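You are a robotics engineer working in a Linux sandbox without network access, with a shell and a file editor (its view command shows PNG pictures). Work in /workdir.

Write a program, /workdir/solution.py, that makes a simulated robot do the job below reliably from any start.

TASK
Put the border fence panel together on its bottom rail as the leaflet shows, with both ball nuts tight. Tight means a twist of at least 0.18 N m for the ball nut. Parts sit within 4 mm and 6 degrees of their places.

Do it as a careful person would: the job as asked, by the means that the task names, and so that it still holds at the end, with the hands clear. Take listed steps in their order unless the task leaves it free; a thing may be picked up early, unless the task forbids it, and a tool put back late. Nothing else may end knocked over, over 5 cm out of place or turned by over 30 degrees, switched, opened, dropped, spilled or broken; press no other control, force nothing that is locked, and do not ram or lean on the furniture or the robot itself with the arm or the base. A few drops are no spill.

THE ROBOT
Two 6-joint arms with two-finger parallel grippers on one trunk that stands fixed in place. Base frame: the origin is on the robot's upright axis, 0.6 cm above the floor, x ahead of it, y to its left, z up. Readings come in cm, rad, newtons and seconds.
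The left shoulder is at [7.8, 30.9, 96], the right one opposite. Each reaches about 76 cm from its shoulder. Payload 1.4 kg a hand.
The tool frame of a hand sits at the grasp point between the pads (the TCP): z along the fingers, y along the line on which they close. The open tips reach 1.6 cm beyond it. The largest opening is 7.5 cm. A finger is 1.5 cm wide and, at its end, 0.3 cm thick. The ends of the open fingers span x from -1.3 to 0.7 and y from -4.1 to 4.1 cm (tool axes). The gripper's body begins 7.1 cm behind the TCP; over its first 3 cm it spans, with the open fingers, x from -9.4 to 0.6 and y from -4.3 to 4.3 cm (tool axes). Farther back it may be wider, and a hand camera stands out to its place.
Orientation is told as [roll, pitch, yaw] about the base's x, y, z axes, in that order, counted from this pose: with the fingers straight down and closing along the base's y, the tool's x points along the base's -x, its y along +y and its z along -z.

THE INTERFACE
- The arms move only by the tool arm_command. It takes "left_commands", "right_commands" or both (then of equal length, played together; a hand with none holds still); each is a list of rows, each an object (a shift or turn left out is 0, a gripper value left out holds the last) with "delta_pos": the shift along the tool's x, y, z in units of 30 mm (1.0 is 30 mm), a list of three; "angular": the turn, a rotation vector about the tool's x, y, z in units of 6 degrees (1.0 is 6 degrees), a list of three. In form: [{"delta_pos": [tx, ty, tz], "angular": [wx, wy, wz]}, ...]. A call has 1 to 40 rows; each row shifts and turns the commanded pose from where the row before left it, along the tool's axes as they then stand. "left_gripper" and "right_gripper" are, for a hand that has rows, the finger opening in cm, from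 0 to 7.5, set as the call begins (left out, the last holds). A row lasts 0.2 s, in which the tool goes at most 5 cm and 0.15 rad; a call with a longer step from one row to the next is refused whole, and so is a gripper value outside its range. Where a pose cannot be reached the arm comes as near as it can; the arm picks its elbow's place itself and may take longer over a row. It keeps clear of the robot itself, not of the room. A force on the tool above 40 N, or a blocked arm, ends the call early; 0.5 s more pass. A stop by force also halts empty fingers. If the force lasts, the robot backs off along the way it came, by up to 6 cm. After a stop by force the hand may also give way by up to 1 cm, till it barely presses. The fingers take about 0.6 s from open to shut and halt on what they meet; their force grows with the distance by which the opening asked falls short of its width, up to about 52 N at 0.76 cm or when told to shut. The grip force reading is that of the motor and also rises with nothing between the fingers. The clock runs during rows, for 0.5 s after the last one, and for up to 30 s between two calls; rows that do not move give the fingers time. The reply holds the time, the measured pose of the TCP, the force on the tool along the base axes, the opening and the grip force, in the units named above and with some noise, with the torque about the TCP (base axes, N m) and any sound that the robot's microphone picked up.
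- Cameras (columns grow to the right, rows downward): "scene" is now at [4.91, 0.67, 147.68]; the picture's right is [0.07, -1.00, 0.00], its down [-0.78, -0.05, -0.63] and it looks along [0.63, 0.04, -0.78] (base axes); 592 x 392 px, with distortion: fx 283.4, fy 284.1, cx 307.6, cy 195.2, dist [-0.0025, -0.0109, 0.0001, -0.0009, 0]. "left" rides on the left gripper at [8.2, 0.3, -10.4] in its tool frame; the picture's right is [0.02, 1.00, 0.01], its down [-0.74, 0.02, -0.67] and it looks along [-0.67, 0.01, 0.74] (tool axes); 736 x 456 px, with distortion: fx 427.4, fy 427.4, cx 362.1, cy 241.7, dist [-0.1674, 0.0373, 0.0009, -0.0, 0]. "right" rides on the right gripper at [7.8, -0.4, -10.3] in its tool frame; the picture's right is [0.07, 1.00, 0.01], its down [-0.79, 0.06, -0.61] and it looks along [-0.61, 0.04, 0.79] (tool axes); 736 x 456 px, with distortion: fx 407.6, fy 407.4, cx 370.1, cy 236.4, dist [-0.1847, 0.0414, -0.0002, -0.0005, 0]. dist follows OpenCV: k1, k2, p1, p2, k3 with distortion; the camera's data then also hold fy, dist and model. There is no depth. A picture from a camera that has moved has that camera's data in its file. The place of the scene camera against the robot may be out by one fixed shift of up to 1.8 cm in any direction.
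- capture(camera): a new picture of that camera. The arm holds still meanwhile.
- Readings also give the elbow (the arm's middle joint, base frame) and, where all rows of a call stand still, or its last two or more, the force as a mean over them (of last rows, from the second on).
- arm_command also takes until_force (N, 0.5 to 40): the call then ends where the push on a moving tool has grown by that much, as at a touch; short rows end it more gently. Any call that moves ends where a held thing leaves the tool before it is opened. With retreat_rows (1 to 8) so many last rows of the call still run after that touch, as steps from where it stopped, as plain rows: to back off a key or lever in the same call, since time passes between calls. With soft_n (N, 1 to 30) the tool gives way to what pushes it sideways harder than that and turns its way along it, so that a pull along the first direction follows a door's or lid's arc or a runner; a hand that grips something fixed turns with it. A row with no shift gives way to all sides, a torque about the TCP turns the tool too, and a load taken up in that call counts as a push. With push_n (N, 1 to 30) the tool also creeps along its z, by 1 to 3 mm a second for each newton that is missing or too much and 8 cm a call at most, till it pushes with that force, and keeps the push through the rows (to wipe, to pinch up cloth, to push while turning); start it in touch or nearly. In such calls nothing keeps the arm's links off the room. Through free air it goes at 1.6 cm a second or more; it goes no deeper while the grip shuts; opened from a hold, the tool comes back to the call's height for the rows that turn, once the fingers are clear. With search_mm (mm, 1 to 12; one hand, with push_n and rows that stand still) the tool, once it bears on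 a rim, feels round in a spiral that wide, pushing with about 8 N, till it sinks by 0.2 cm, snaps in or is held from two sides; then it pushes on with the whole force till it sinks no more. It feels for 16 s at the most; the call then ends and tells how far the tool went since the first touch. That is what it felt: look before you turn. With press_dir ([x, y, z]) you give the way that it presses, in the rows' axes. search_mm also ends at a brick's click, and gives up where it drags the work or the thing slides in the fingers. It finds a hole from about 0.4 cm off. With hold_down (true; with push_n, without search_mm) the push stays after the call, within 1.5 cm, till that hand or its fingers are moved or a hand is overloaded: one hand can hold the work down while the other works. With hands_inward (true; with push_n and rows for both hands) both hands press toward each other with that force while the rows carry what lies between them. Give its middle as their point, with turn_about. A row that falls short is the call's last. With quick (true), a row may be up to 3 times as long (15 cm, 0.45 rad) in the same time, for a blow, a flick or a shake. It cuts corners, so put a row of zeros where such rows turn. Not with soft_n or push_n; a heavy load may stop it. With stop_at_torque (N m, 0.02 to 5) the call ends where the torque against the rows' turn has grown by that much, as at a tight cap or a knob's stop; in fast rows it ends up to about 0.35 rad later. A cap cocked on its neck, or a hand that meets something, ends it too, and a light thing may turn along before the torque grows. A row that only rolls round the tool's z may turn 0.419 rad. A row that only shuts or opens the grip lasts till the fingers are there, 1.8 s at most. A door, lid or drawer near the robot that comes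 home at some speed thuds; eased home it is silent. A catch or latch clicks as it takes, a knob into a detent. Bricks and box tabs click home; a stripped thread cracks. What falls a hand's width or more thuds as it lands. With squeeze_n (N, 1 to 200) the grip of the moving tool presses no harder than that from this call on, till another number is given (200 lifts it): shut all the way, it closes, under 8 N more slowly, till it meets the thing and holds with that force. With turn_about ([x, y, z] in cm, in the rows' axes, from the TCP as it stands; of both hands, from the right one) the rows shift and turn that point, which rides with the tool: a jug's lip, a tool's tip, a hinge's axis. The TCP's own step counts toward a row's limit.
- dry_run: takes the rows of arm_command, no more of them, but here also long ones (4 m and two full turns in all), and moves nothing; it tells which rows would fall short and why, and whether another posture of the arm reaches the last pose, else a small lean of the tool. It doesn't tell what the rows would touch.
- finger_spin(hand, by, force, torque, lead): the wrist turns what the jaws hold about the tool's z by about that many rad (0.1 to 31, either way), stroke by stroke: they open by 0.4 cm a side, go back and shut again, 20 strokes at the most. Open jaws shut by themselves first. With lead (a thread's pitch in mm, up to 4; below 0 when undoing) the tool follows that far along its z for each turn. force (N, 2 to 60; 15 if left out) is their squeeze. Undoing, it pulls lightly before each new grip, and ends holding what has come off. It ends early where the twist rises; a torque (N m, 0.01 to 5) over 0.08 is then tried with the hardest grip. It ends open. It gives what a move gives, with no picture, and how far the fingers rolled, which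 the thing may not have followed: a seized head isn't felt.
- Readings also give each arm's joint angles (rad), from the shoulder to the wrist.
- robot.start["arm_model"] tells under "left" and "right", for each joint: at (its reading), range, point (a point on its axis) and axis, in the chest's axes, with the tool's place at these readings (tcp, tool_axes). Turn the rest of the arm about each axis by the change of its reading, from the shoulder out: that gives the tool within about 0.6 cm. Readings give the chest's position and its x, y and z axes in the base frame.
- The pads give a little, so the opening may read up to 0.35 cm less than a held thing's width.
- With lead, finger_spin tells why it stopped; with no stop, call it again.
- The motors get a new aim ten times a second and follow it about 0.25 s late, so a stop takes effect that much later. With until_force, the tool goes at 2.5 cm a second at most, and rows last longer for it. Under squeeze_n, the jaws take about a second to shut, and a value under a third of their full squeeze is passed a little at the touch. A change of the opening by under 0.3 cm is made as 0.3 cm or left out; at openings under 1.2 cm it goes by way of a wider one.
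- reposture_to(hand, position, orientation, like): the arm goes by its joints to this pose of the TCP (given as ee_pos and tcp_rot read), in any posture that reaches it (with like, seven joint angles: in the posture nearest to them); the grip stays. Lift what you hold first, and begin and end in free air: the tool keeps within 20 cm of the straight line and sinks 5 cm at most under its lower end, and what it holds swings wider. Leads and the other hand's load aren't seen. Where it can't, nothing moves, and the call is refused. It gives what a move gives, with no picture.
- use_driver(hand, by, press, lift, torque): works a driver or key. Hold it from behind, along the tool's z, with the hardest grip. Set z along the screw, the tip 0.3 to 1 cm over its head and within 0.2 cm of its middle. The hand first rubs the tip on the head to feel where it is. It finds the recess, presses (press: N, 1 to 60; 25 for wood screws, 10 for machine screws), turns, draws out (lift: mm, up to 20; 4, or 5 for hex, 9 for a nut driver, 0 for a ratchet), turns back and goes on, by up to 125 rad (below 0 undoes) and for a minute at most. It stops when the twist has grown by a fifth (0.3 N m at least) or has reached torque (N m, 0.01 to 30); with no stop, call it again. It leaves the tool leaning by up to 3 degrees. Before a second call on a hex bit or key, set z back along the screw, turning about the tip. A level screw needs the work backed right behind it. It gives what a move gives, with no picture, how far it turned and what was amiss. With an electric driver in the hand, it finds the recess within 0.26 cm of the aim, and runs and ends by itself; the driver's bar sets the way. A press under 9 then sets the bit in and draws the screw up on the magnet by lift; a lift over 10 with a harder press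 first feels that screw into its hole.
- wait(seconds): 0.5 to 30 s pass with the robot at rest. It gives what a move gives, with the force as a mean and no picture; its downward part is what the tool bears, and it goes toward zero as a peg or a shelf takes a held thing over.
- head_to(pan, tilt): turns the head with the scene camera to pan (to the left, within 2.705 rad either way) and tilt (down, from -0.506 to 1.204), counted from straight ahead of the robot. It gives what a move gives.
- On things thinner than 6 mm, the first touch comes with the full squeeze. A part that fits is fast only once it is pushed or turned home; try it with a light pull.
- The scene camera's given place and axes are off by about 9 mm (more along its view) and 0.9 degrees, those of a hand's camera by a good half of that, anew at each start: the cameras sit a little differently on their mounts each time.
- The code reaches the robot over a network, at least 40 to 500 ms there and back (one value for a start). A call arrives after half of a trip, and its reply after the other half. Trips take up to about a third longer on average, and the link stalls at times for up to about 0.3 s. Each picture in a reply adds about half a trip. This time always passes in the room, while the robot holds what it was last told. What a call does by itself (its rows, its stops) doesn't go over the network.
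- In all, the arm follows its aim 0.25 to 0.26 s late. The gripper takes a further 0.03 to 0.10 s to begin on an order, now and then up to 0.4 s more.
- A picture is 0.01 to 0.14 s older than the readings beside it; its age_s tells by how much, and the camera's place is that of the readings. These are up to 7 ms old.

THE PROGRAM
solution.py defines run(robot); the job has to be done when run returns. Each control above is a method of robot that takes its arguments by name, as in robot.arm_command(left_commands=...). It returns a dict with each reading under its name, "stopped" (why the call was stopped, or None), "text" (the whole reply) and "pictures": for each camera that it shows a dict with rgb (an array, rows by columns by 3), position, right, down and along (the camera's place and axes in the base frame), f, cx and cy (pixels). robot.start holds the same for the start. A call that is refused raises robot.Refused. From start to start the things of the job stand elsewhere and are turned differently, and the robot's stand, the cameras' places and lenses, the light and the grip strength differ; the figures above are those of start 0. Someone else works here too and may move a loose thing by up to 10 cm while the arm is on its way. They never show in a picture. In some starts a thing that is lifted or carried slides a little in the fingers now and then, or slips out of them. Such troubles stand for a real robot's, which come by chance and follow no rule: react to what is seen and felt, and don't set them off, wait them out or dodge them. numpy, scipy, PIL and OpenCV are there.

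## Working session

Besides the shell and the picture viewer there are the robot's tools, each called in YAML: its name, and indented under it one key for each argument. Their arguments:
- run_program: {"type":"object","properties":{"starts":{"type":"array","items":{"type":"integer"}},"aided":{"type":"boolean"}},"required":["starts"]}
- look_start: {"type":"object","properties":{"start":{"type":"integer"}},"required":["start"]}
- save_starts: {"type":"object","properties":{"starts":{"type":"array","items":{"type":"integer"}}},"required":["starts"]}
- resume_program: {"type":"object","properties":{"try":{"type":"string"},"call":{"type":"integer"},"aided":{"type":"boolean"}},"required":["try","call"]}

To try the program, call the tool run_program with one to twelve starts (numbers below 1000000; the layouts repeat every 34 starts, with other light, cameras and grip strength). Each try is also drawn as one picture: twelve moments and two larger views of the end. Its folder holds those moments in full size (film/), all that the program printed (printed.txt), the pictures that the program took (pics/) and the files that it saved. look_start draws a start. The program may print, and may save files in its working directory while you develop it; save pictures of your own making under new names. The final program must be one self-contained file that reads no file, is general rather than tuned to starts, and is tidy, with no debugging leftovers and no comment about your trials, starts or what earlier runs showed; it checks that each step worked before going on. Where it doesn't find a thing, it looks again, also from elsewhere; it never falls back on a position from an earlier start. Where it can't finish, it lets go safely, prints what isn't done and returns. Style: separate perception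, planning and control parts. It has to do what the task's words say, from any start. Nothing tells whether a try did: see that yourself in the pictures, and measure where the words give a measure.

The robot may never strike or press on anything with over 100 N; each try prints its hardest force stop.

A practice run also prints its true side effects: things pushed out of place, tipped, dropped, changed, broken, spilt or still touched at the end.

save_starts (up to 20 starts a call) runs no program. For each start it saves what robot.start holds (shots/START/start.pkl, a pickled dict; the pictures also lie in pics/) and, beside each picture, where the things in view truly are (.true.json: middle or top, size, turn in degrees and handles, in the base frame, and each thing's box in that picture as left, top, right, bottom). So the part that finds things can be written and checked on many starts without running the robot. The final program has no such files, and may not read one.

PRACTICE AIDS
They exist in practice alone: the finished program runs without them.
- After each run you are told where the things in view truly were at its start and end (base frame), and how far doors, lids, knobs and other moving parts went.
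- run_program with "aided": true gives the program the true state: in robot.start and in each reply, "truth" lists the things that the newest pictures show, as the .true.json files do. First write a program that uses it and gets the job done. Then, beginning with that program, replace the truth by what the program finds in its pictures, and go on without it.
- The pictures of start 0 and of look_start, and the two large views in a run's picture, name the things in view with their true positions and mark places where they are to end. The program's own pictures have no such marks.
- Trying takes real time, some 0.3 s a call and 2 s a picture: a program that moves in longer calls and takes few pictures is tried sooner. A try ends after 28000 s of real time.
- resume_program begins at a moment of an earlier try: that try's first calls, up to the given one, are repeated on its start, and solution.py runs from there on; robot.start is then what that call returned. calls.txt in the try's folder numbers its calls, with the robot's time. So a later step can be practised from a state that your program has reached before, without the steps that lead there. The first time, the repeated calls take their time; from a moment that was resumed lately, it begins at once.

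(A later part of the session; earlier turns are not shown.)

View /workdir/tmp/a.png

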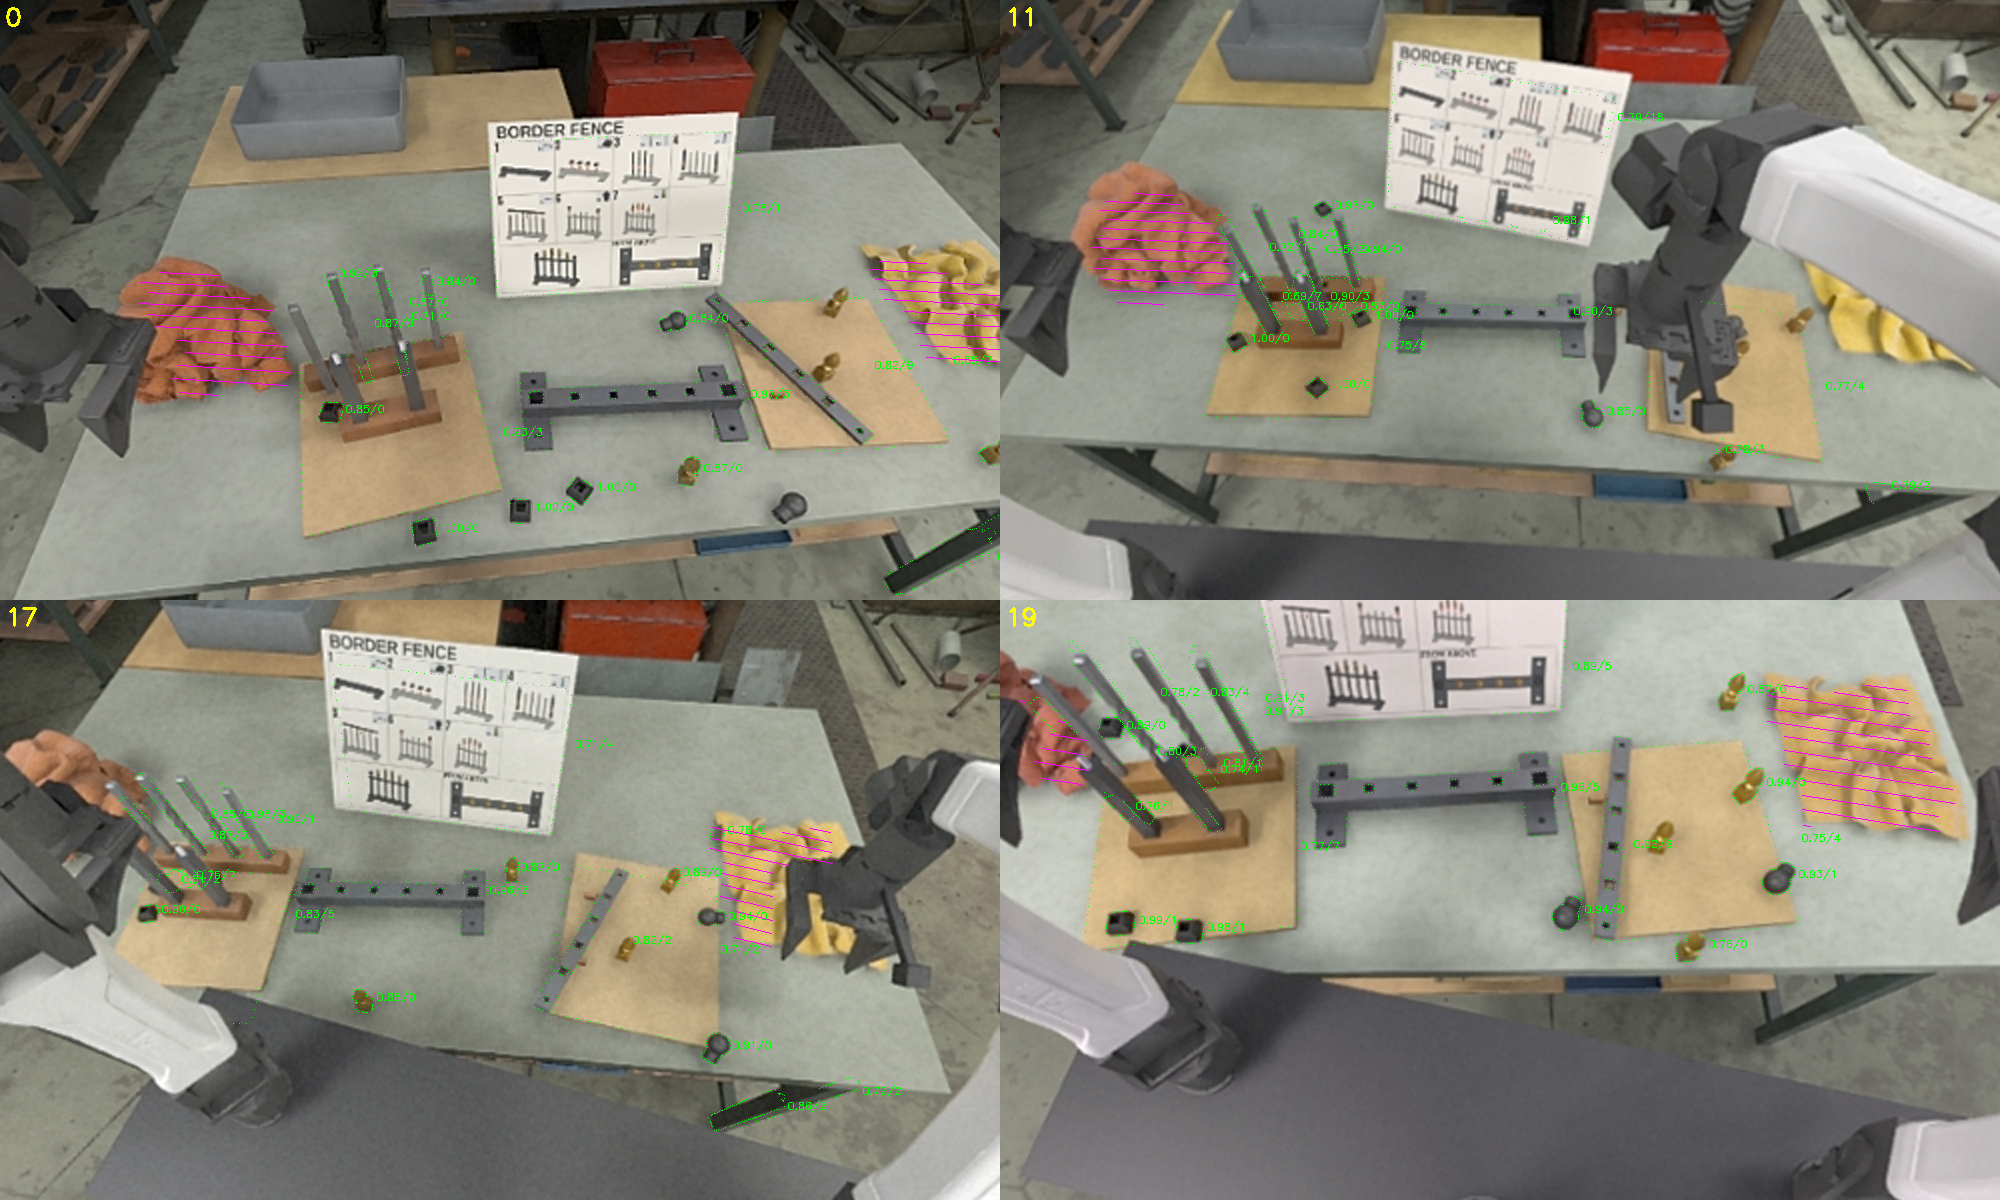

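```bash
cd /workdir; ls dev dev/src runs; wc -l dev/src/*
```

```text
dev:
__pycache__
a1.py
a2.py
a3.py
a4.py
a5.py
a6.py
a7.py
base.py
build.py
crop.py
d1.py
d2.py
draw.py
e1.py
e2.py
e3.py
e4.py
e5.py
ed.py
f1.py
f2.py
g1.py
hooks.py
lay.py
rawlib.py
sheet.py
sol.py
sol_v1.py
src
src_v1
t1.py
t2.py
t3.py
t4.py
t5.py
t6.py
t7.py
vis0.py
x

dev/src:
10_model.py
20_outline.py
30_belief.py
40_finder.py
50_plan.py
55_views.py
60_driver.py
65_eyes.py
70_skills.py

runs:
002_start1
004_start0
005_start0
006_start0
008_start16
009_start0
010_start0
011_start0
012_start0
013_start0
014_start0
015_start0
015_start1
015_start2
015_start3
016_start0
017_start0
018_start0
019_start0
  433 dev/src/10_model.py
  261 dev/src/20_outline.py
  322 dev/src/30_belief.py
  237 dev/src/40_finder.py
  277 dev/src/50_plan.py
  107 dev/src/55_views.py
  203 dev/src/60_driver.py
   19 dev/src/65_eyes.py
  149 dev/src/70_skills.py
 2008 total
```

```bash
cd /workdir/dev; cat src/0*.py src/10_model.py
```

```text
"""Puts the border fence panel together on its bottom rail.

Model:       geometry helpers, the arms' kinematics and the shapes of the kit.
Perception:  outlines are fitted to pictures; one Kalman filter holds every
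             part's pose together with the arms' and cameras' errors.
Planning:    grasps, view points and collision-free paths.
Control:     arm motion, the skills (pick, align, insert, screw) and the job.

Lengths are in cm and angles in rad. Poses are 4 x 4 matrices; a twist is
[shift, turn] in the axes of the frame that it moves.
"""
import contextlib
import functools
import itertools
from dataclasses import dataclass

import cv2
import numpy as np
from scipy.spatial.distance import cdist
from scipy.spatial.transform import Rotation

# =============================================================================
# Model: geometry
# =============================================================================

X, Y, Z = 0, 1, 2
UP = np.array([0.0, 0.0, 1.0])
DEG = np.pi / 180
QUARTER = np.pi / 2


def pose(axes=None, place=(0, 0, 0)):
    result = np.eye(4)
    if axes is not None:
        result[:3, :3] = axes
    result[:3, 3] = place
    return result


def shift(x=0.0, y=0.0, z=0.0):
    """A translation; the lengths may be arrays."""
    place = np.stack(np.broadcast_arrays(x, y, z), axis=-1)
    result = np.tile(np.eye(4), place.shape[:-1] + (1, 1))
    result[..., :3, 3] = place
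    return result


def turn(axis, angle):
    """Rotation about a coordinate axis; the angle may be an array."""
    i, j = (axis + 1) % 3, (axis + 2) % 3
    result = np.zeros(np.shape(angle) + (4, 4))
    result[..., axis, axis] = result[..., 3, 3] = 1
    result[..., i, i] = result[..., j, j] = np.cos(angle)
    result[..., j, i] = np.sin(angle)
    result[..., i, j] = -result[..., j, i]
    return result


def inverse(frame):
    return np.linalg.inv(frame)


def apply(frame, points):
    return np.asarray(points, float) @ frame[:3, :3].T + frame[:3, 3]


def norm(vectors):
    return np.linalg.norm(vectors, axis=-1)


def unit(vectors):
    return vectors / (norm(vectors)[..., None] + 1e-12)


def from_twist(twist):
    return pose(cv2.Rodrigues(np.asarray(twist[3:6], float))[0], twist[:3])


def to_twist(frame):
    return np.r_[frame[:3, 3], Rotation.from_matrix(frame[:3, :3]).as_rotvec()]


def adjoint(frame):
    """Carries a twist from the axes of a frame to those of its parent."""
    result = np.zeros((6, 6))
    result[:3, :3] = result[3:, 3:] = frame[:3, :3]
    result[:3, 3:] = np.cross(frame[:3, 3], frame[:3, :3].T).T
    return result


def between(first, last, share):
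    return first @ from_twist(share * to_twist(inverse(first) @ last))


def heading(frame):
    return np.arctan2(frame[1, 0], frame[0, 0])


def lean(frame):
    return np.arccos(np.clip(frame[2, 2], -1, 1))


def wrap(angle, period=2 * np.pi):
    return (angle + period / 2) % period - period / 2


# =============================================================================
# Model: arm kinematics, from the arm's foot at shoulder height
# =============================================================================

SIDES = {"left": 1, "right": -1}
JOINT_AXES = (Z, Y, Y, Y, Z, X)
LINK_STEPS = np.array([(0, 0, 0), (2, 0, 0), (0, 0, 26.4), (24.5, 0, 6), (7.4, 0, 0), (0, 0, 0)])
FLANGE = pose([[0, 0, 1], [0, 1, 0], [-1, 0, 0]], (16.63, 0, -4.4))
JOINT_LOW = np.array([-2.2, -1.536, -1.536, -1.536, -1.45, -2.059])
JOINT_HIGH = np.array([2.2, 2.059, 1.483, 1.536, 1.45, 2.059])
FINGERS_DOWN = np.diag([-1.0, 1.0, -1.0, 1.0])
LINK_MASSES = np.array([0, 1.5, 1.0, 0.45, 0.4, 0.7])
LINK_CENTRES = np.array([(0, 0, 0), (0, 0, 13), (12, 0, 5), (5, 0, 2), (2, 0, 0), (8, 0, -1)], float)


def tool_axes(yaw, tilt):
    """Fingers down, then leaning by tilt toward the compass direction yaw."""
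    return turn(Z, yaw) @ turn(Y, -np.asarray(tilt)) @ FINGERS_DOWN


def link_frames(joints):
    """The six links and the tool, for one or many sets of joint angles."""
    frames = []
    for k, axis in enumerate(JOINT_AXES):
        step = turn(axis, joints[..., k])
        step[..., :3, 3] = LINK_STEPS[k]
        frames.append(frames[-1] @ step if frames else step)
    return np.stack(frames + [frames[-1] @ FLANGE], axis=-3)


def forward(joints):
    return link_frames(joints)[..., 6, :, :]


def solve_joints(tool):
    """Elbow-up joint angles for one or many tool poses; NaN if out of reach."""
    upper, fore = LINK_STEPS[2, 2], norm(LINK_STEPS[3])
    wrist = tool @ inverse(FLANGE)
    yaw = np.arctan2(wrist[..., 1, 3], wrist[..., 0, 3])
    wrist = turn(Z, -yaw) @ wrist
    side = np.arcsin(np.clip(wrist[..., 1, 0], -1, 1))
    pitch = np.arctan2(-wrist[..., 2, 0], wrist[..., 0, 0])
    out = wrist[..., 0, 3] - LINK_STEPS[1, 0] - LINK_STEPS[4, 0] * np.cos(pitch)
    rise = wrist[..., 2, 3] + LINK_STEPS[4, 0] * np.sin(pitch)
    span = np.hypot(out, rise)
    with np.errstate(invalid="ignore"):
        at_shoulder = np.arccos((upper ** 2 + span ** 2 - fore ** 2) / (2 * upper * span))
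        at_elbow = np.arccos((upper ** 2 + fore ** 2 - span ** 2) / (2 * upper * fore))
    shoulder = QUARTER - np.arctan2(rise, out) - at_shoulder
    elbow = QUARTER + np.arctan2(LINK_STEPS[3, 2], LINK_STEPS[3, 0]) - at_elbow
    rest = turn(Z, -side) @ turn(Y, -pitch) @ wrist
    roll = np.arctan2(rest[..., 2, 1], rest[..., 1, 1])
    return np.stack([yaw, shoulder, elbow, pitch - shoulder - elbow, side, roll], axis=-1)


def joint_room(joints):
    """Distance to the nearest joint limit or to the stretched elbow."""
    room = np.minimum(joints - JOINT_LOW, JOINT_HIGH - joints).min(axis=-1)
    return np.nan_to_num(np.minimum(room, (joints[..., 2] + 1.2) / 3), nan=-1.0)


def joint_twists(frames, seen_from):
    """Columns: the twist of a frame for a unit turn of each joint."""
    local = inverse(seen_from) @ frames[:6]
    axes = local[range(6), :3, JOINT_AXES]
    return np.vstack([np.cross(local[:, :3, 3], axes).T, axes.T])


def gravity_torques(joints):
    frames = link_frames(joints)[..., :6, :, :]
    origins = frames[..., :3, 3]
    centres = np.einsum("...kij,kj->...ki", frames[..., :3, :3], LINK_CENTRES) + origins
    torques = []
    for k, axis in enumerate(JOINT_AXES):
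        lever = np.einsum("k,...ki->...i", LINK_MASSES[k:], centres[..., k:, :] - origins[..., k:k + 1, :])
        along = frames[..., k, :3, axis]
        torques.append(0.0981 * (along[..., 1] * lever[..., 0] - along[..., 0] * lever[..., 1]))
    return np.stack(torques, axis=-1)


# =============================================================================
# Model: shapes
# =============================================================================

SLAB_NORMALS = unit(np.array([v for v in itertools.product((1, 0, -1), repeat=3) if v > (0, 0, 0)], float))


def ring(z, half_x, half_y=None, sides=4, x=0.0, y=0.0, bevel=0.0):
    """A level, anticlockwise outline: a rectangle, a bevelled square or a circle."""
    if bevel:
        cut = 1 - bevel
        corners = np.array([(1, -cut), (1, cut), (cut, 1), (-cut, 1), (-1, cut), (-1, -cut), (-cut, -1), (cut, -1)])
    elif sides == 4:
        corners = np.array([(1, -1), (1, 1), (-1, 1), (-1, -1)])
    else:
        angles = np.arange(sides) * 2 * np.pi / sides
        corners = np.c_[np.cos(angles), np.sin(angles)]
    return np.c_[corners * (half_x, half_y or half_x) + (x, y), np.full(len(corners), z)]


class Shape:
    """A union of roughly convex solids, with the edges that a camera can see."""

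    def __init__(self):
        self.solids = []
        self.ends = np.zeros((0, 2, 3))
        self.normals = np.zeros((0, 2, 3))
        self.owner = np.zeros(0, int)
        self.is_rim = np.zeros(0, bool)

    def _add_edges(self, starts, stops, first, second, is_rim=False):
        count = starts.size // 3
        self.ends = np.r_[self.ends, np.stack([starts, stops], -2).reshape(-1, 2, 3)]
        self.normals = np.r_[self.normals, np.stack([first, second], -2).reshape(-1, 2, 3)]
        self.owner = np.r_[self.owner, np.full(count, len(self.solids) - 1)]
        self.is_rim = np.r_[self.is_rim, np.full(count, is_rim)]

    def skin(self, rings, foot=True, head=True, outline=True):
        """Adds the solid through the rings; foot and head tell if its end edges show."""
        rings = np.array(rings)
        self.solids.append(rings.reshape(-1, 3))
        if outline:
            following = np.roll(rings, -1, axis=1)
            walls = unit(np.cross(following[1:] - rings[:-1], rings[1:] - following[:-1]))
            cap = np.tile(UP, (1, rings.shape[1], 1))
            faces = np.r_[-cap, walls, cap]
            levels = slice(0 if foot else 1, None if head else -1)
            self._add_edges(rings[levels], following[levels], faces[:-1][levels], faces[1:][levels])
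            self._add_edges(rings[:-1], rings[1:], walls, np.roll(walls, 1, axis=1))
        return self

    def solid(self, levels, foot=True, head=True, outline=True, **section):
        return self.skin([ring(*level, **section) for level in levels], foot, head, outline)

    def hole(self, z, half, facing=1, **section):
        """Adds the rim of a hole in the solid added last."""
        rim = ring(z, half, **section)
        following = np.roll(rim, -1, axis=0)
        outward = unit(rim + following - 2 * rim.mean(axis=0))
        self._add_edges(rim, following, np.tile(facing * UP, (len(rim), 1)), outward, True)
        return self

    def _spread_inside(self, count):
        """Points well inside the solids that lie far from each other."""
        random, pool = np.random.default_rng(0), []
        for solid in self.solids:
            ends = solid[random.integers(len(solid), size=(2, 200))]
            points, middle = ends[0] + random.uniform(size=(200, 1)) * (ends[1] - ends[0]), solid.mean(axis=0)
            pool.append(middle + (points - middle) * np.maximum(0.6, 1 - 3 / np.ptp(solid, axis=0)))
        pool = np.concatenate(pool)
        chosen = [pool[norm(pool - self.centre).argmin()]]
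        while len(chosen) < count:
            chosen.append(pool[cdist(pool, chosen).min(axis=1).argmax()])
        return np.array(chosen)

    def finish(self):
        reach = [points @ SLAB_NORMALS.T for points in self.solids]
        self.slabs = np.array([(r.min(axis=0), r.max(axis=0)) for r in reach])
        self.boxes = np.array([(points.min(axis=0), points.max(axis=0)) for points in self.solids])
        low, high = self.boxes[:, 0].min(axis=0), self.boxes[:, 1].max(axis=0)
        self.centre, self.extent = (low + high) / 2, high - low
        self.core = self._spread_inside(14)
        return self


RAIL_TOP, HOLE_FLOOR = 3.6, 0.8
PICKET_PLACES, POST_PLACES = (-8.4, -2.8, 2.8, 8.4), (-14.0, 14.0)
SHOE_HEIGHT = 1.7
PLAIN_LENGTH, TWISTED_LENGTH = 19.5, 21.5
POST_SHOULDER, POST_LENGTH = 16.0, 18.0
TOP_RAIL_THICKNESS = 0.8
BALL_HEIGHT, BALL_RADIUS = 2.67, 1.6
SOCKET_DEPTH = 1.6
BOARD_THICKNESS = 0.9
RACK_FLOOR, RACK_TOP, RACK_DEPTH = 1.2, 3.9, 9.5
RACK_POSTS, RACK_PICKETS = (-4.0, 4.0), (-8.7, -2.9, 2.9, 8.7)


def bottom_rail_shape():
    shape = Shape().solid([(HOLE_FLOOR, 16, 1.6), (RAIL_TOP, 16, 1.6)], foot=False)
    for x in PICKET_PLACES:
        shape.hole(RAIL_TOP, 0.65, x=x)
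    for x in POST_PLACES:
        shape.hole(RAIL_TOP, 1.05, x=x)
    for x in POST_PLACES:
        shape.solid([(0, 2, 6.5), (HOLE_FLOOR, 2, 6.5)], x=x)
    return shape.finish()


def top_rail_shape():
    shape = Shape().solid([(0, 15.5, 1.25), (TOP_RAIL_THICKNESS, 15.5, 1.25)])
    for z, facing in ((TOP_RAIL_THICKNESS, 1), (0, -1)):
        for x in PICKET_PLACES:
            shape.hole(z, 0.72, facing, x=x)
        for x in POST_PLACES:
            shape.hole(z, 0.5, facing, x=x, sides=16)
    return shape.finish()


def shoe_shape():
    shape = Shape().solid([(0, 1.4), (0.9, 1.4), (SHOE_HEIGHT, 0.9)], bevel=0.13)
    return shape.hole(SHOE_HEIGHT, 0.65).finish()


def picket_shape(length, twist=None):
    foot, head = [(0, 0.42), (0.18, 0.6)], [(length - 0.18, 0.6), (length, 0.42)]
    if twist is None:
        return Shape().solid(foot + head, bevel=0.1).finish()
    low, high = twist
    shape = Shape().solid(foot + [(low, 0.6)], head=False, bevel=0.1).solid([(high, 0.6)] + head, foot=False, bevel=0.1)
    return shape.solid([(low, 0.82), (high, 0.82)], outline=False, sides=8).finish()


def post_shape():
    shape = Shape().solid([(0, 1.0), (POST_SHOULDER, 1.0)], bevel=0.13)
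    stud = [(POST_SHOULDER, 0.38), (POST_LENGTH - 0.1, 0.38), (POST_LENGTH, 0.3)]
    return shape.solid(stud, foot=False, sides=16).finish()


def nut_shape():
    angles = np.linspace(-0.9, 1.5, 16)
    ball = zip(BALL_HEIGHT + BALL_RADIUS * np.sin(angles), BALL_RADIUS * np.cos(angles))
    shape = Shape().solid([(0, 1.1), (1.35, 1.1)], sides=28).hole(0, 0.4, -1, sides=12)
    return shape.solid(ball, sides=28).finish()


def finial_shape():
    collar = [(2.45, 0.42), (2.8, 0.8), (3.05, 0.45)]
    bud = [(3.1, 0.45), (3.5, 0.94), (3.8, 1.07), (4.2, 1.1), (4.6, 0.95), (5.2, 0.7), (6.0, 0.22)]
    return Shape().solid([(0, 1.0), (2.0, 1.0)]).solid(collar, sides=16).solid(bud, sides=24).finish()


def rack_shape():
    """The board with the two blocks in which the bars stand; the pickets' block is toward +y."""
    shape = Shape().solid([(0, 13.0, 14.0), (BOARD_THICKNESS, 13.0, 14.0)])
    for y, halves in ((0, (7.0, 1.9)), (RACK_DEPTH, (11.6, 1.5))):
        shape.solid([(BOARD_THICKNESS, *halves), (RACK_TOP, *halves)], foot=False, y=y)
    return shape.finish()


def board_shape():
    """The board with the two chocks for the top rail, which are toward -x."""
    shape = Shape().solid([(0, 12.85, 13.6), (BOARD_THICKNESS, 12.85, 13.6)])
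    for y in (-6.0, 6.0):
        shape.solid([(BOARD_THICKNESS, 1.4, 0.6), (2.0, 1.4, 0.6)], outline=False, x=-8.5, y=y)
    return shape.finish()


def leaflet_shape():
    """A card that leans back, toward +y, and the room that its strut takes."""
    card = [ring(0, 19.3, 0.05), ring(25.0, 19.3, 0.05, y=8.0)]
    return Shape().skin(card).solid([(0, 18.0, 3.0), (2, 18.0, 3.0)], outline=False, y=11.0).finish()


@dataclass(frozen=True, eq=False)
class Kind:
    """A sort of thing: how it looks, its turning symmetry, how many the kit has, its width in
    the grip, its mass in kg, and the leans in which it can lie besides standing upright."""
    name: str
    shape: Shape
    material: str
    period: float
    count: int = 1
    width: float = 0.0
    mass: float = 0.0
    leans: tuple = ()

    def resting(self, leaning, size):
        """The pose in which it rests with this lean, with its middle over the origin."""
        turned = turn(Y, leaning)
        lowest = min(apply(turned, solid)[:, 2].min() for solid in self.shape.solids)
        return shift(*-size * np.r_[apply(turned, self.shape.centre)[:2], lowest]) @ turned


BOTTOM_RAIL = Kind("bottom rail", bottom_rail_shape(), "steel", np.pi)
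SHOE = Kind("picket shoe", shoe_shape(), "iron", QUARTER, 4, 2.8, 0.05, (np.pi, QUARTER))
PLAIN = Kind("plain picket", picket_shape(PLAIN_LENGTH), "steel", QUARTER, 2, 1.2, 0.22, (QUARTER,))
TWISTED = Kind("twisted picket", picket_shape(TWISTED_LENGTH, (5.6, 16)), "steel", QUARTER, 2, 1.2, 0.24, (QUARTER,))
POST = Kind("end post", post_shape(), "steel", QUARTER, 2, 2.0, 0.15, (QUARTER,))
TOP_RAIL = Kind("punched top rail", top_rail_shape(), "steel", np.pi, 1, 2.5, 0.4)
NUT = Kind("ball nut", nut_shape(), "iron", 15 * DEG, 2, 2 * BALL_RADIUS, 0.12, (79 * DEG,))
FINIAL = Kind("bud finial", finial_shape(), "brass", QUARTER, 4, 2.0, 0.07, (88.5 * DEG,))
RACK = Kind("bar rack", rack_shape(), "wood", 2 * np.pi)
BOARD = Kind("board", board_shape(), "wood", 2 * np.pi)
LEAFLET = Kind("leaflet", leaflet_shape(), "paper", 2 * np.pi)
BARS = (POST, PLAIN, TWISTED)
FIXTURES = (BOTTOM_RAIL, LEAFLET, RACK, BOARD)
LOOSE_KINDS = (*BARS, TOP_RAIL, SHOE, NUT, FINIAL)

# Sections of a finger: z, back x, front x, inner and outer y from the opening.
FINGER_SECTIONS = np.array([
    (-7.0, -9.4, 0.8, 0.1, 2.0), (-4.3, -9.4, 0.8, 0.1, 2.0), (-3.2, -5.85, 0.70, 0.40, 1.49),
    (-2.0, -3.95, 0.67, 0.20, 1.0), (-0.9, -2.65, 0.65, 0.06, 0.65), (0.3, -1.55, 0.63, 0.0, 0.495),
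    (1.48, -0.5, 0.6, 0.0, 0.29), (1.63, -0.35, 0.5, 0.04, 0.27)])
FULL_OPENING = 7.5


def hand_shape(opening):
    """The fingers, whose ends have an outline, and the body behind them."""
    shape = Shape()
    for side in (1, -1):
        rings = [ring(z, (front - back) / 2, (outer - inner) / 2, x=(front + back) / 2,
                      y=side * (opening + inner + outer) / 2) for z, back, front, inner, outer in FINGER_SECTIONS]
        shape.skin(rings[4:], foot=False).skin(rings[2:5], foot=False, head=False).skin(rings[:3], outline=False)
    return shape.solid([(-9, 5.1, 4.4), (-5.7, 5.1, 4.4)], outline=False, x=-4.3).finish()


def hand_spheres(opening, camera):
    """Rows of x, y, z and radius that cover the gripper and its camera, in tool axes."""
    spheres = []
    for z in (1.4, 0.7, 0.0, -0.9, -1.9, -3.0, -4.8):
        back, front, inner, outer = (np.interp(z, FINGER_SECTIONS[:, 0], c) for c in FINGER_SECTIONS[:, 1:].T)
        radius = outer / 2
        for x in np.linspace(back + radius, front - radius, max(2, round((front - back) / (0.6 + radius)))):
            spheres += [(x, side * (opening / 2 + radius), z, radius) for side in (1, -1)]
    spheres += [(x, y, -7.1, 1.6) for x in np.linspace(-8, -0.8, 4) for y in (-3.0, 0, 3.0)]
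    spheres += [(-8.0, 0, -9.4, 1.8)] + [(-4.4, 0, z, 3.2) for z in (-11, -14.5, -18)]
    housing = camera[:3, 3] - 1.6 * camera[:3, 2]
    spheres += [(*point, 0.8) for point in np.linspace((-1, 0, -12.5), housing, 8)[:-1]]
    return np.array(spheres + [(*housing, 1.9)])


# Link number, then x, y, z and radius in that link's axes.
LINK_SPHERES = np.array(
    [(1, 0, 0, z, 4.2) for z in (7, 14, 21, 27)] + [(2, x, 0, 6, 3.8) for x in (2, 8, 13.5, 19, 24.5)]
    + [(3, 3.0, 0, 4.5, 4.0), (3, 7.4, 0, 5.2, 3.6), (3, 7.4, 0, 7.5, 3.6)])cat: 'src/0*.py': No such file or directory
```

```bash
cd /workdir/dev; cat src/20_outline.py
```

```text
# =============================================================================
# Perception: fitting an outline to a picture
# =============================================================================

EDGE_NOISE = 0.6
OUTLINE_BIAS = 0.25
EDGE_DIRECTIONS = 12


class Picture:
    """A camera picture with its lens distortion taken out."""
    _maps = {}

    def __init__(self, shot):
        rows, columns = shot["rgb"].shape[:2]
        border = np.array((70, 30) if abs(shot["dist"][0]) > 0.05 else (0, 0))
        self.focal = shot["f"]
        axes = Rotation.from_matrix(np.array([shot["right"], shot["down"], shot["along"]]).T).as_matrix()
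        self.told_pose = pose(axes, shot["position"])
        self.centre = border + (shot["cx"], shot["cy"])
        key = (shot["f"], shot["cx"], shot["cy"])
        if key not in self._maps:
            lens = np.array([[shot["f"], 0, shot["cx"]], [0, shot["fy"], shot["cy"]], [0, 0, 1]])
            ideal = np.array([[self.focal, 0, self.centre[0]], [0, self.focal, self.centre[1]], [0, 0, 1]])
            size = (int(columns + 2 * border[0]), int(rows + 2 * border[1]))
            u, v = cv2.initUndistortRectifyMap(lens, np.array(shot["dist"], float), None, ideal, size, cv2.CV_32FC1)
            self._maps[key] = u, v, (u > 3) & (u < columns - 4) & (v > 3) & (v < rows - 4)
        u, v, self.valid = self._maps[key]
        self.rgb = cv2.remap(np.asarray(shot["rgb"], np.float32), u, v, cv2.INTER_CUBIC,
                             borderMode=cv2.BORDER_REPLICATE).clip(0, 255)

    def project(self, points):
        return self.focal * points[..., :2] / np.maximum(points[..., 2:], 0.5) + self.centre

    def ray(self, pixels):
        plane = (np.asarray(pixels, float) - self.centre) / self.focal
        return unit(np.concatenate([plane, np.ones_like(plane[..., :1])], axis=-1))

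    def shows(self, points):
        column, row = np.round(self.project(points)).astype(int).T
        rows, columns = self.valid.shape
        inside = (points[:, 2] > 2) & (row > 2) & (row < rows - 3) & (column > 2) & (column < columns - 3)
        return inside & self.valid[row * inside, column * inside]

    def sample(self, pixels, image=None):
        return cv2.remap(self.rgb if image is None else image, pixels.astype(np.float32), None,
                         cv2.INTER_LINEAR, borderMode=cv2.BORDER_REPLICATE)

    def edge_maps(self, low, high):
        """For a window, how clearly an edge of each direction runs through each pixel."""
        patch = cv2.GaussianBlur(self.rgb[low[1]:high[1], low[0]:high[0]], (0, 0), 1.1)
        dx, dy = cv2.Sobel(patch, -1, 1, 0) / 8, cv2.Sobel(patch, -1, 0, 1) / 8
        xx, yy, xy = (dx * dx).mean(axis=2), (dy * dy).mean(axis=2), (dx * dy).mean(axis=2)
        strength = np.sqrt(xx + yy)
        ridge = strength / (cv2.dilate(strength, np.ones((3, 3))) + 1e-3)
        strength = ridge ** 2 * np.maximum(strength - 0.5, 0) / (strength + 1.5)
        doubled = np.arctan2(2 * xy, xx - yy)
        angles = np.arange(EDGE_DIRECTIONS, dtype=np.float32) * np.float32(2 * np.pi / EDGE_DIRECTIONS)
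        return strength * np.maximum(np.cos(doubled - angles[:, None, None]), 0) ** 2

    def find_edges(self, pixels, normals, reach):
        """Distance along each normal to the likeliest edge, and whether there is one."""
        steps = np.arange(-reach - 1.5, reach + 1.6, 0.5)
        line = pixels[:, None] + normals[:, None] * steps[:, None]
        tangents = normals[:, None, ::-1] * (-1, 1)
        profile = sum(self.sample(line + offset * tangents) for offset in (-1.5, -0.5, 0.5, 1.5)) / 4
        light = (profile / 100) ** 2.2
        slope = light[:, 4:] + light[:, 3:-1] - light[:, 1:-3] - light[:, :-4]
        size = norm(slope)
        contrast = norm(profile[:, 5:-1] - profile[:, 1:-5]) / np.sqrt(3)
        peak = (size[:, 1:-1] >= size[:, 2:]) & (size[:, 1:-1] > size[:, :-2]) & (contrast > 2.5)
        steps = steps[3:-3]
        darker_inside = np.where(slope[:, 1:-1].sum(axis=2) > 0, 1, 0.7)
        merit = peak * darker_inside * contrast / (contrast + 12) * np.exp(-0.5 * (steps / reach) ** 2)
        best, each = merit.argmax(axis=1), np.arange(len(pixels))
        before, at, after = (size[each, best + k] for k in range(3))
        distance = steps[best] + 0.25 * (before - after) / np.minimum(before - 2 * at + after, -1e-9)
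        found = peak[each, best]
        return np.where(found, distance, 0), found * np.clip((contrast[each, best] - 2) / 4, 0, 1)


def slab_crossings(origin, points, slabs, margin=0.0):
    """Where the rays from origin to the points enter and leave each solid; 1 is at the point."""
    speed = ((points - origin) @ SLAB_NORMALS.T)[:, None]
    speed = np.where(np.abs(speed) < 1e-9, 1e-9, speed)
    start = SLAB_NORMALS @ origin
    one, other = (slabs[:, 0] - margin - start) / speed, (slabs[:, 1] + margin - start) / speed
    return np.minimum(one, other).max(axis=2), np.maximum(one, other).min(axis=2)


class Screen:
    """What may stand between a camera and the thing it looks at, in the camera's axes."""

    def __init__(self, solids=(), spheres=None):
        self.solids = [(inverse(frame), slabs, margin) for frame, slabs, margin in solids]
        self.spheres = np.zeros((0, 4)) if spheres is None else spheres

    def hides(self, points):
        hidden = np.zeros(len(points), bool)
        for to_local, slabs, margin in self.solids:
            enter, leave = slab_crossings(to_local[:3, 3], apply(to_local, points), slabs, margin)
            hidden |= ((enter < leave) & (enter < 1) & (leave > 0)).any(axis=1)
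        centres, radii = self.spheres[:, :3], self.spheres[:, 3]
        along = np.clip(points @ centres.T / (norm(points) ** 2)[:, None], 0, 1)
        return hidden | (norm(along[..., None] * points[:, None] - centres) < radii).any(axis=1)


@dataclass
class Fit:
    """A fitted outline: evidence on [twist, log size] in information form, and its quality."""
    change: np.ndarray
    information: np.ndarray
    pull: np.ndarray
    support: float
    surprise: float
    count: int
    rows: np.ndarray = None
    floor: np.ndarray = None

    @property
    def merit(self):
        return self.support - 0.004 * self.surprise


class OutlineFitter:
    """Finds a shape in a picture near a predicted pose, within that pose's covariance."""

    def __init__(self, picture, shape, frame, size, covariance, screen):
        self.picture, self.shape, self.frame, self.size, self.screen = picture, shape, frame, size, screen
        spread, axes = np.linalg.eigh(covariance)
        self.root = axes * np.sqrt(np.maximum(spread, 1e-14))
        self.spacing = 4.0

    def placed(self, change):
        return self.frame @ from_twist(change), self.size * np.exp(change[6])

    def outline(self, change):
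        """Visible outline points in the shape's own axes, and their picture normals."""
        shape, (frame, size) = self.shape, self.placed(change)
        eye = inverse(frame)[:3, 3] / size
        facing = np.einsum("eij,ej->ei", shape.normals, unit(eye - shape.ends[:, 0]))
        edges = np.flatnonzero(np.where(shape.is_rim, facing[:, 0] > 0.25, facing.prod(axis=1) < 0))
        ends = self.picture.project(apply(frame, shape.ends[edges] * size))
        lengths = np.minimum(norm(ends[:, 1] - ends[:, 0]), 900) * np.where(shape.is_rim[edges], 1.5, 1) + 1e-6
        self.spacing = np.clip(lengths.sum() / 90, 1.2, 4.0)
        marks = np.r_[0, np.cumsum(lengths)]
        stations = np.arange(self.spacing / 2, marks[-1], self.spacing)
        index = np.searchsorted(marks, stations) - 1
        edges, length = edges[index], lengths[index]
        share = 0.5 + ((stations - marks[index]) / length - 0.5) * np.where(length > 6, 1 - 3 / length, 1)
        start, run = shape.ends[edges, 0], shape.ends[edges, 1] - shape.ends[edges, 0]
        points = start + share[:, None] * run
        rim = shape.is_rim[edges]
        outward = np.where(rim[:, None], shape.normals[edges, 1], shape.normals[edges].sum(axis=1))
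        plane = unit(np.cross(run, start - eye))
        plane *= np.sign((plane * outward).sum(axis=1))[:, None]
        beside = points + plane * (1.5 * norm(points - eye) / self.picture.focal)[:, None]
        enter, leave = slab_crossings(eye, beside, shape.slabs)
        crossed = (enter < leave) & (np.arange(len(shape.slabs)) != shape.owner[edges, None])
        keep = ~(crossed & ((enter < 1) | ~rim[:, None])).any(axis=1)
        seen = apply(frame, points * size)
        keep &= self.picture.shows(seen)
        keep[keep] = ~self.screen.hides(seen[keep])
        return points[keep], unit((plane[keep] @ frame[:3, :3].T)[:, :2])

    def flow(self, change, points):
        """Pixels of the points, and how they move with the whitened unknowns."""
        frame, size = self.placed(change)
        points = points * size
        seen = apply(frame, points)
        lens = np.zeros((len(points), 2, 3))
        lens[:, 0, 0] = lens[:, 1, 1] = 1
        lens[:, :, 2] = -seen[:, :2] / seen[:, 2:]
        slide = (lens * (self.picture.focal / seen[:, 2, None, None])) @ frame[:3, :3]
        rates = np.concatenate([slide, np.cross(points[:, None], slide), slide @ points[..., None]], axis=2)
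        return self.picture.project(seen), rates @ self.root

    def coarse_guesses(self, points, normals):
        """Random search over the covariance, on edge maps that get sharper each round."""
        some = np.unique(np.linspace(0, len(points) - 1, 90).astype(int))
        normals = normals[some]
        pixels, rates = self.flow(np.zeros(7), points[some])
        _, spread, ways = np.linalg.svd(np.einsum("ni,nik->nk", normals, rates), full_matrices=False)
        spread /= np.sqrt(len(some))
        if spread[0] < 0.8:
            return [np.zeros(7)]
        margin = 4 * norm(rates).max() + 8
        limit = np.array(self.picture.valid.shape[::-1])
        low = np.clip(pixels.min(axis=0) - margin, 0, limit - 8).astype(int)
        high = np.clip(pixels.max(axis=0) + margin, low + 8, limit).astype(int)
        maps = np.pad(self.picture.edge_maps(low, high), ((0, 0), (1, 1), (1, 1)))
        direction = np.round(np.arctan2(normals[:, 1], normals[:, 0]) / np.pi * EDGE_DIRECTIONS).astype(int)
        flat_rates = rates.reshape(-1, 7).T.astype(np.float32)

        def cells(blur):
            return np.prod(np.maximum(1, 3.5 * spread / (blur + 0.7)))

        blur = next((b for b in (0, 1, 2, 3, 4, 6) if cells(b) < 5000), 8)
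        random = np.random.default_rng(0)
        guesses = random.normal(0, 1.3, (int(np.clip(4 * cells(blur), 200, 30000)), 7)) * (spread > 0.3 * blur + 0.2)
        while True:
            wide = np.array([cv2.dilate(m, np.ones((2 * blur + 1,) * 2)) for m in maps])
            moved = ((guesses @ ways).astype(np.float32) @ flat_rates).reshape(len(guesses), -1, 2)
            spots = (moved + (pixels - low + 1.5).astype(np.float32)).astype(np.int32)
            merit = wide[direction % EDGE_DIRECTIONS, spots[..., 1].clip(0, wide.shape[1] - 1),
                         spots[..., 0].clip(0, wide.shape[2] - 1)].mean(axis=1) - 0.003 * norm(guesses) ** 2
            guesses = guesses[np.argsort(-merit)[:100]]
            if blur == 0:
                break
            stir = np.minimum(0.5 * (blur + 0.5) / (spread + 1e-9), 0.7) * (spread > 0.2)
            guesses = np.r_[guesses, np.repeat(guesses, 25, axis=0) + random.normal(0, 1, (2500, 7)) * stir]
            blur //= 2
        distinct = []
        for guess in guesses:
            if all(norm((guess - other) * spread) > 2.5 for other in distinct):
                distinct.append(guess)
        return [guess @ ways for guess in distinct[:3]]

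    def refine(self, whitened):
        """Robust Gauss-Newton steps on the distances between outline and picture edges."""
        unknowns = np.r_[whitened, 0]
        for step, reach in enumerate((4, 3, 2.5, 2, 2)):
            change = self.root @ unknowns[:7]
            if step in (0, 2):
                points, normals = self.outline(change)
                if len(points) < 12:
                    return None
            pixels, rates = self.flow(change, points)
            rates = np.c_[np.einsum("ni,nik->nk", normals, rates), np.full(len(points), OUTLINE_BIAS)]
            distance, trust = self.picture.find_edges(pixels, normals, reach)
            target = distance + rates @ unknowns
            for _ in range(4):
                miss = target - rates @ unknowns
                weight = trust / (1 + (miss / (0.4 * reach)) ** 2) ** 2 * self.spacing / (4 * EDGE_NOISE ** 2)
                information, pull = (rates.T * weight) @ rates, (rates.T * weight) @ target
                unknowns = np.linalg.solve(information + np.eye(8), pull)
        support = np.mean(trust * np.exp(-0.5 * ((target - rates @ unknowns) / 0.7) ** 4))
        via_bias = information[:7, 7] / (information[7, 7] + 1)
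        information, pull = information[:7, :7] - np.outer(via_bias, information[7, :7]), pull[:7] - via_bias * pull[7]
        unroot = np.linalg.inv(self.root)
        return Fit(self.root @ unknowns[:7], unroot.T @ information @ unroot, unroot.T @ pull,
                   support, unknowns @ unknowns, len(points))

    def promise(self):
        """The information on the twist that a picture from here would give."""
        points, normals = self.outline(np.zeros(7))
        if len(points) < 25:
            return np.zeros((6, 6))
        rates = np.einsum("ni,nik->nk", normals, self.flow(np.zeros(7), points)[1]) @ np.linalg.inv(self.root)
        rates = (rates - rates.mean(axis=0))[:, :6]
        return rates.T @ rates * self.spacing / (8 * EDGE_NOISE ** 2)

    def fit(self):
        """The best fit, or None where too little of the shape is in view."""
        points, normals = self.outline(np.zeros(7))
        if len(points) < 20:
            return None
        fits = [self.refine(guess) for guess in self.coarse_guesses(points, normals)]
        return max(filter(None, fits), key=lambda fit: fit.merit, default=None)
```

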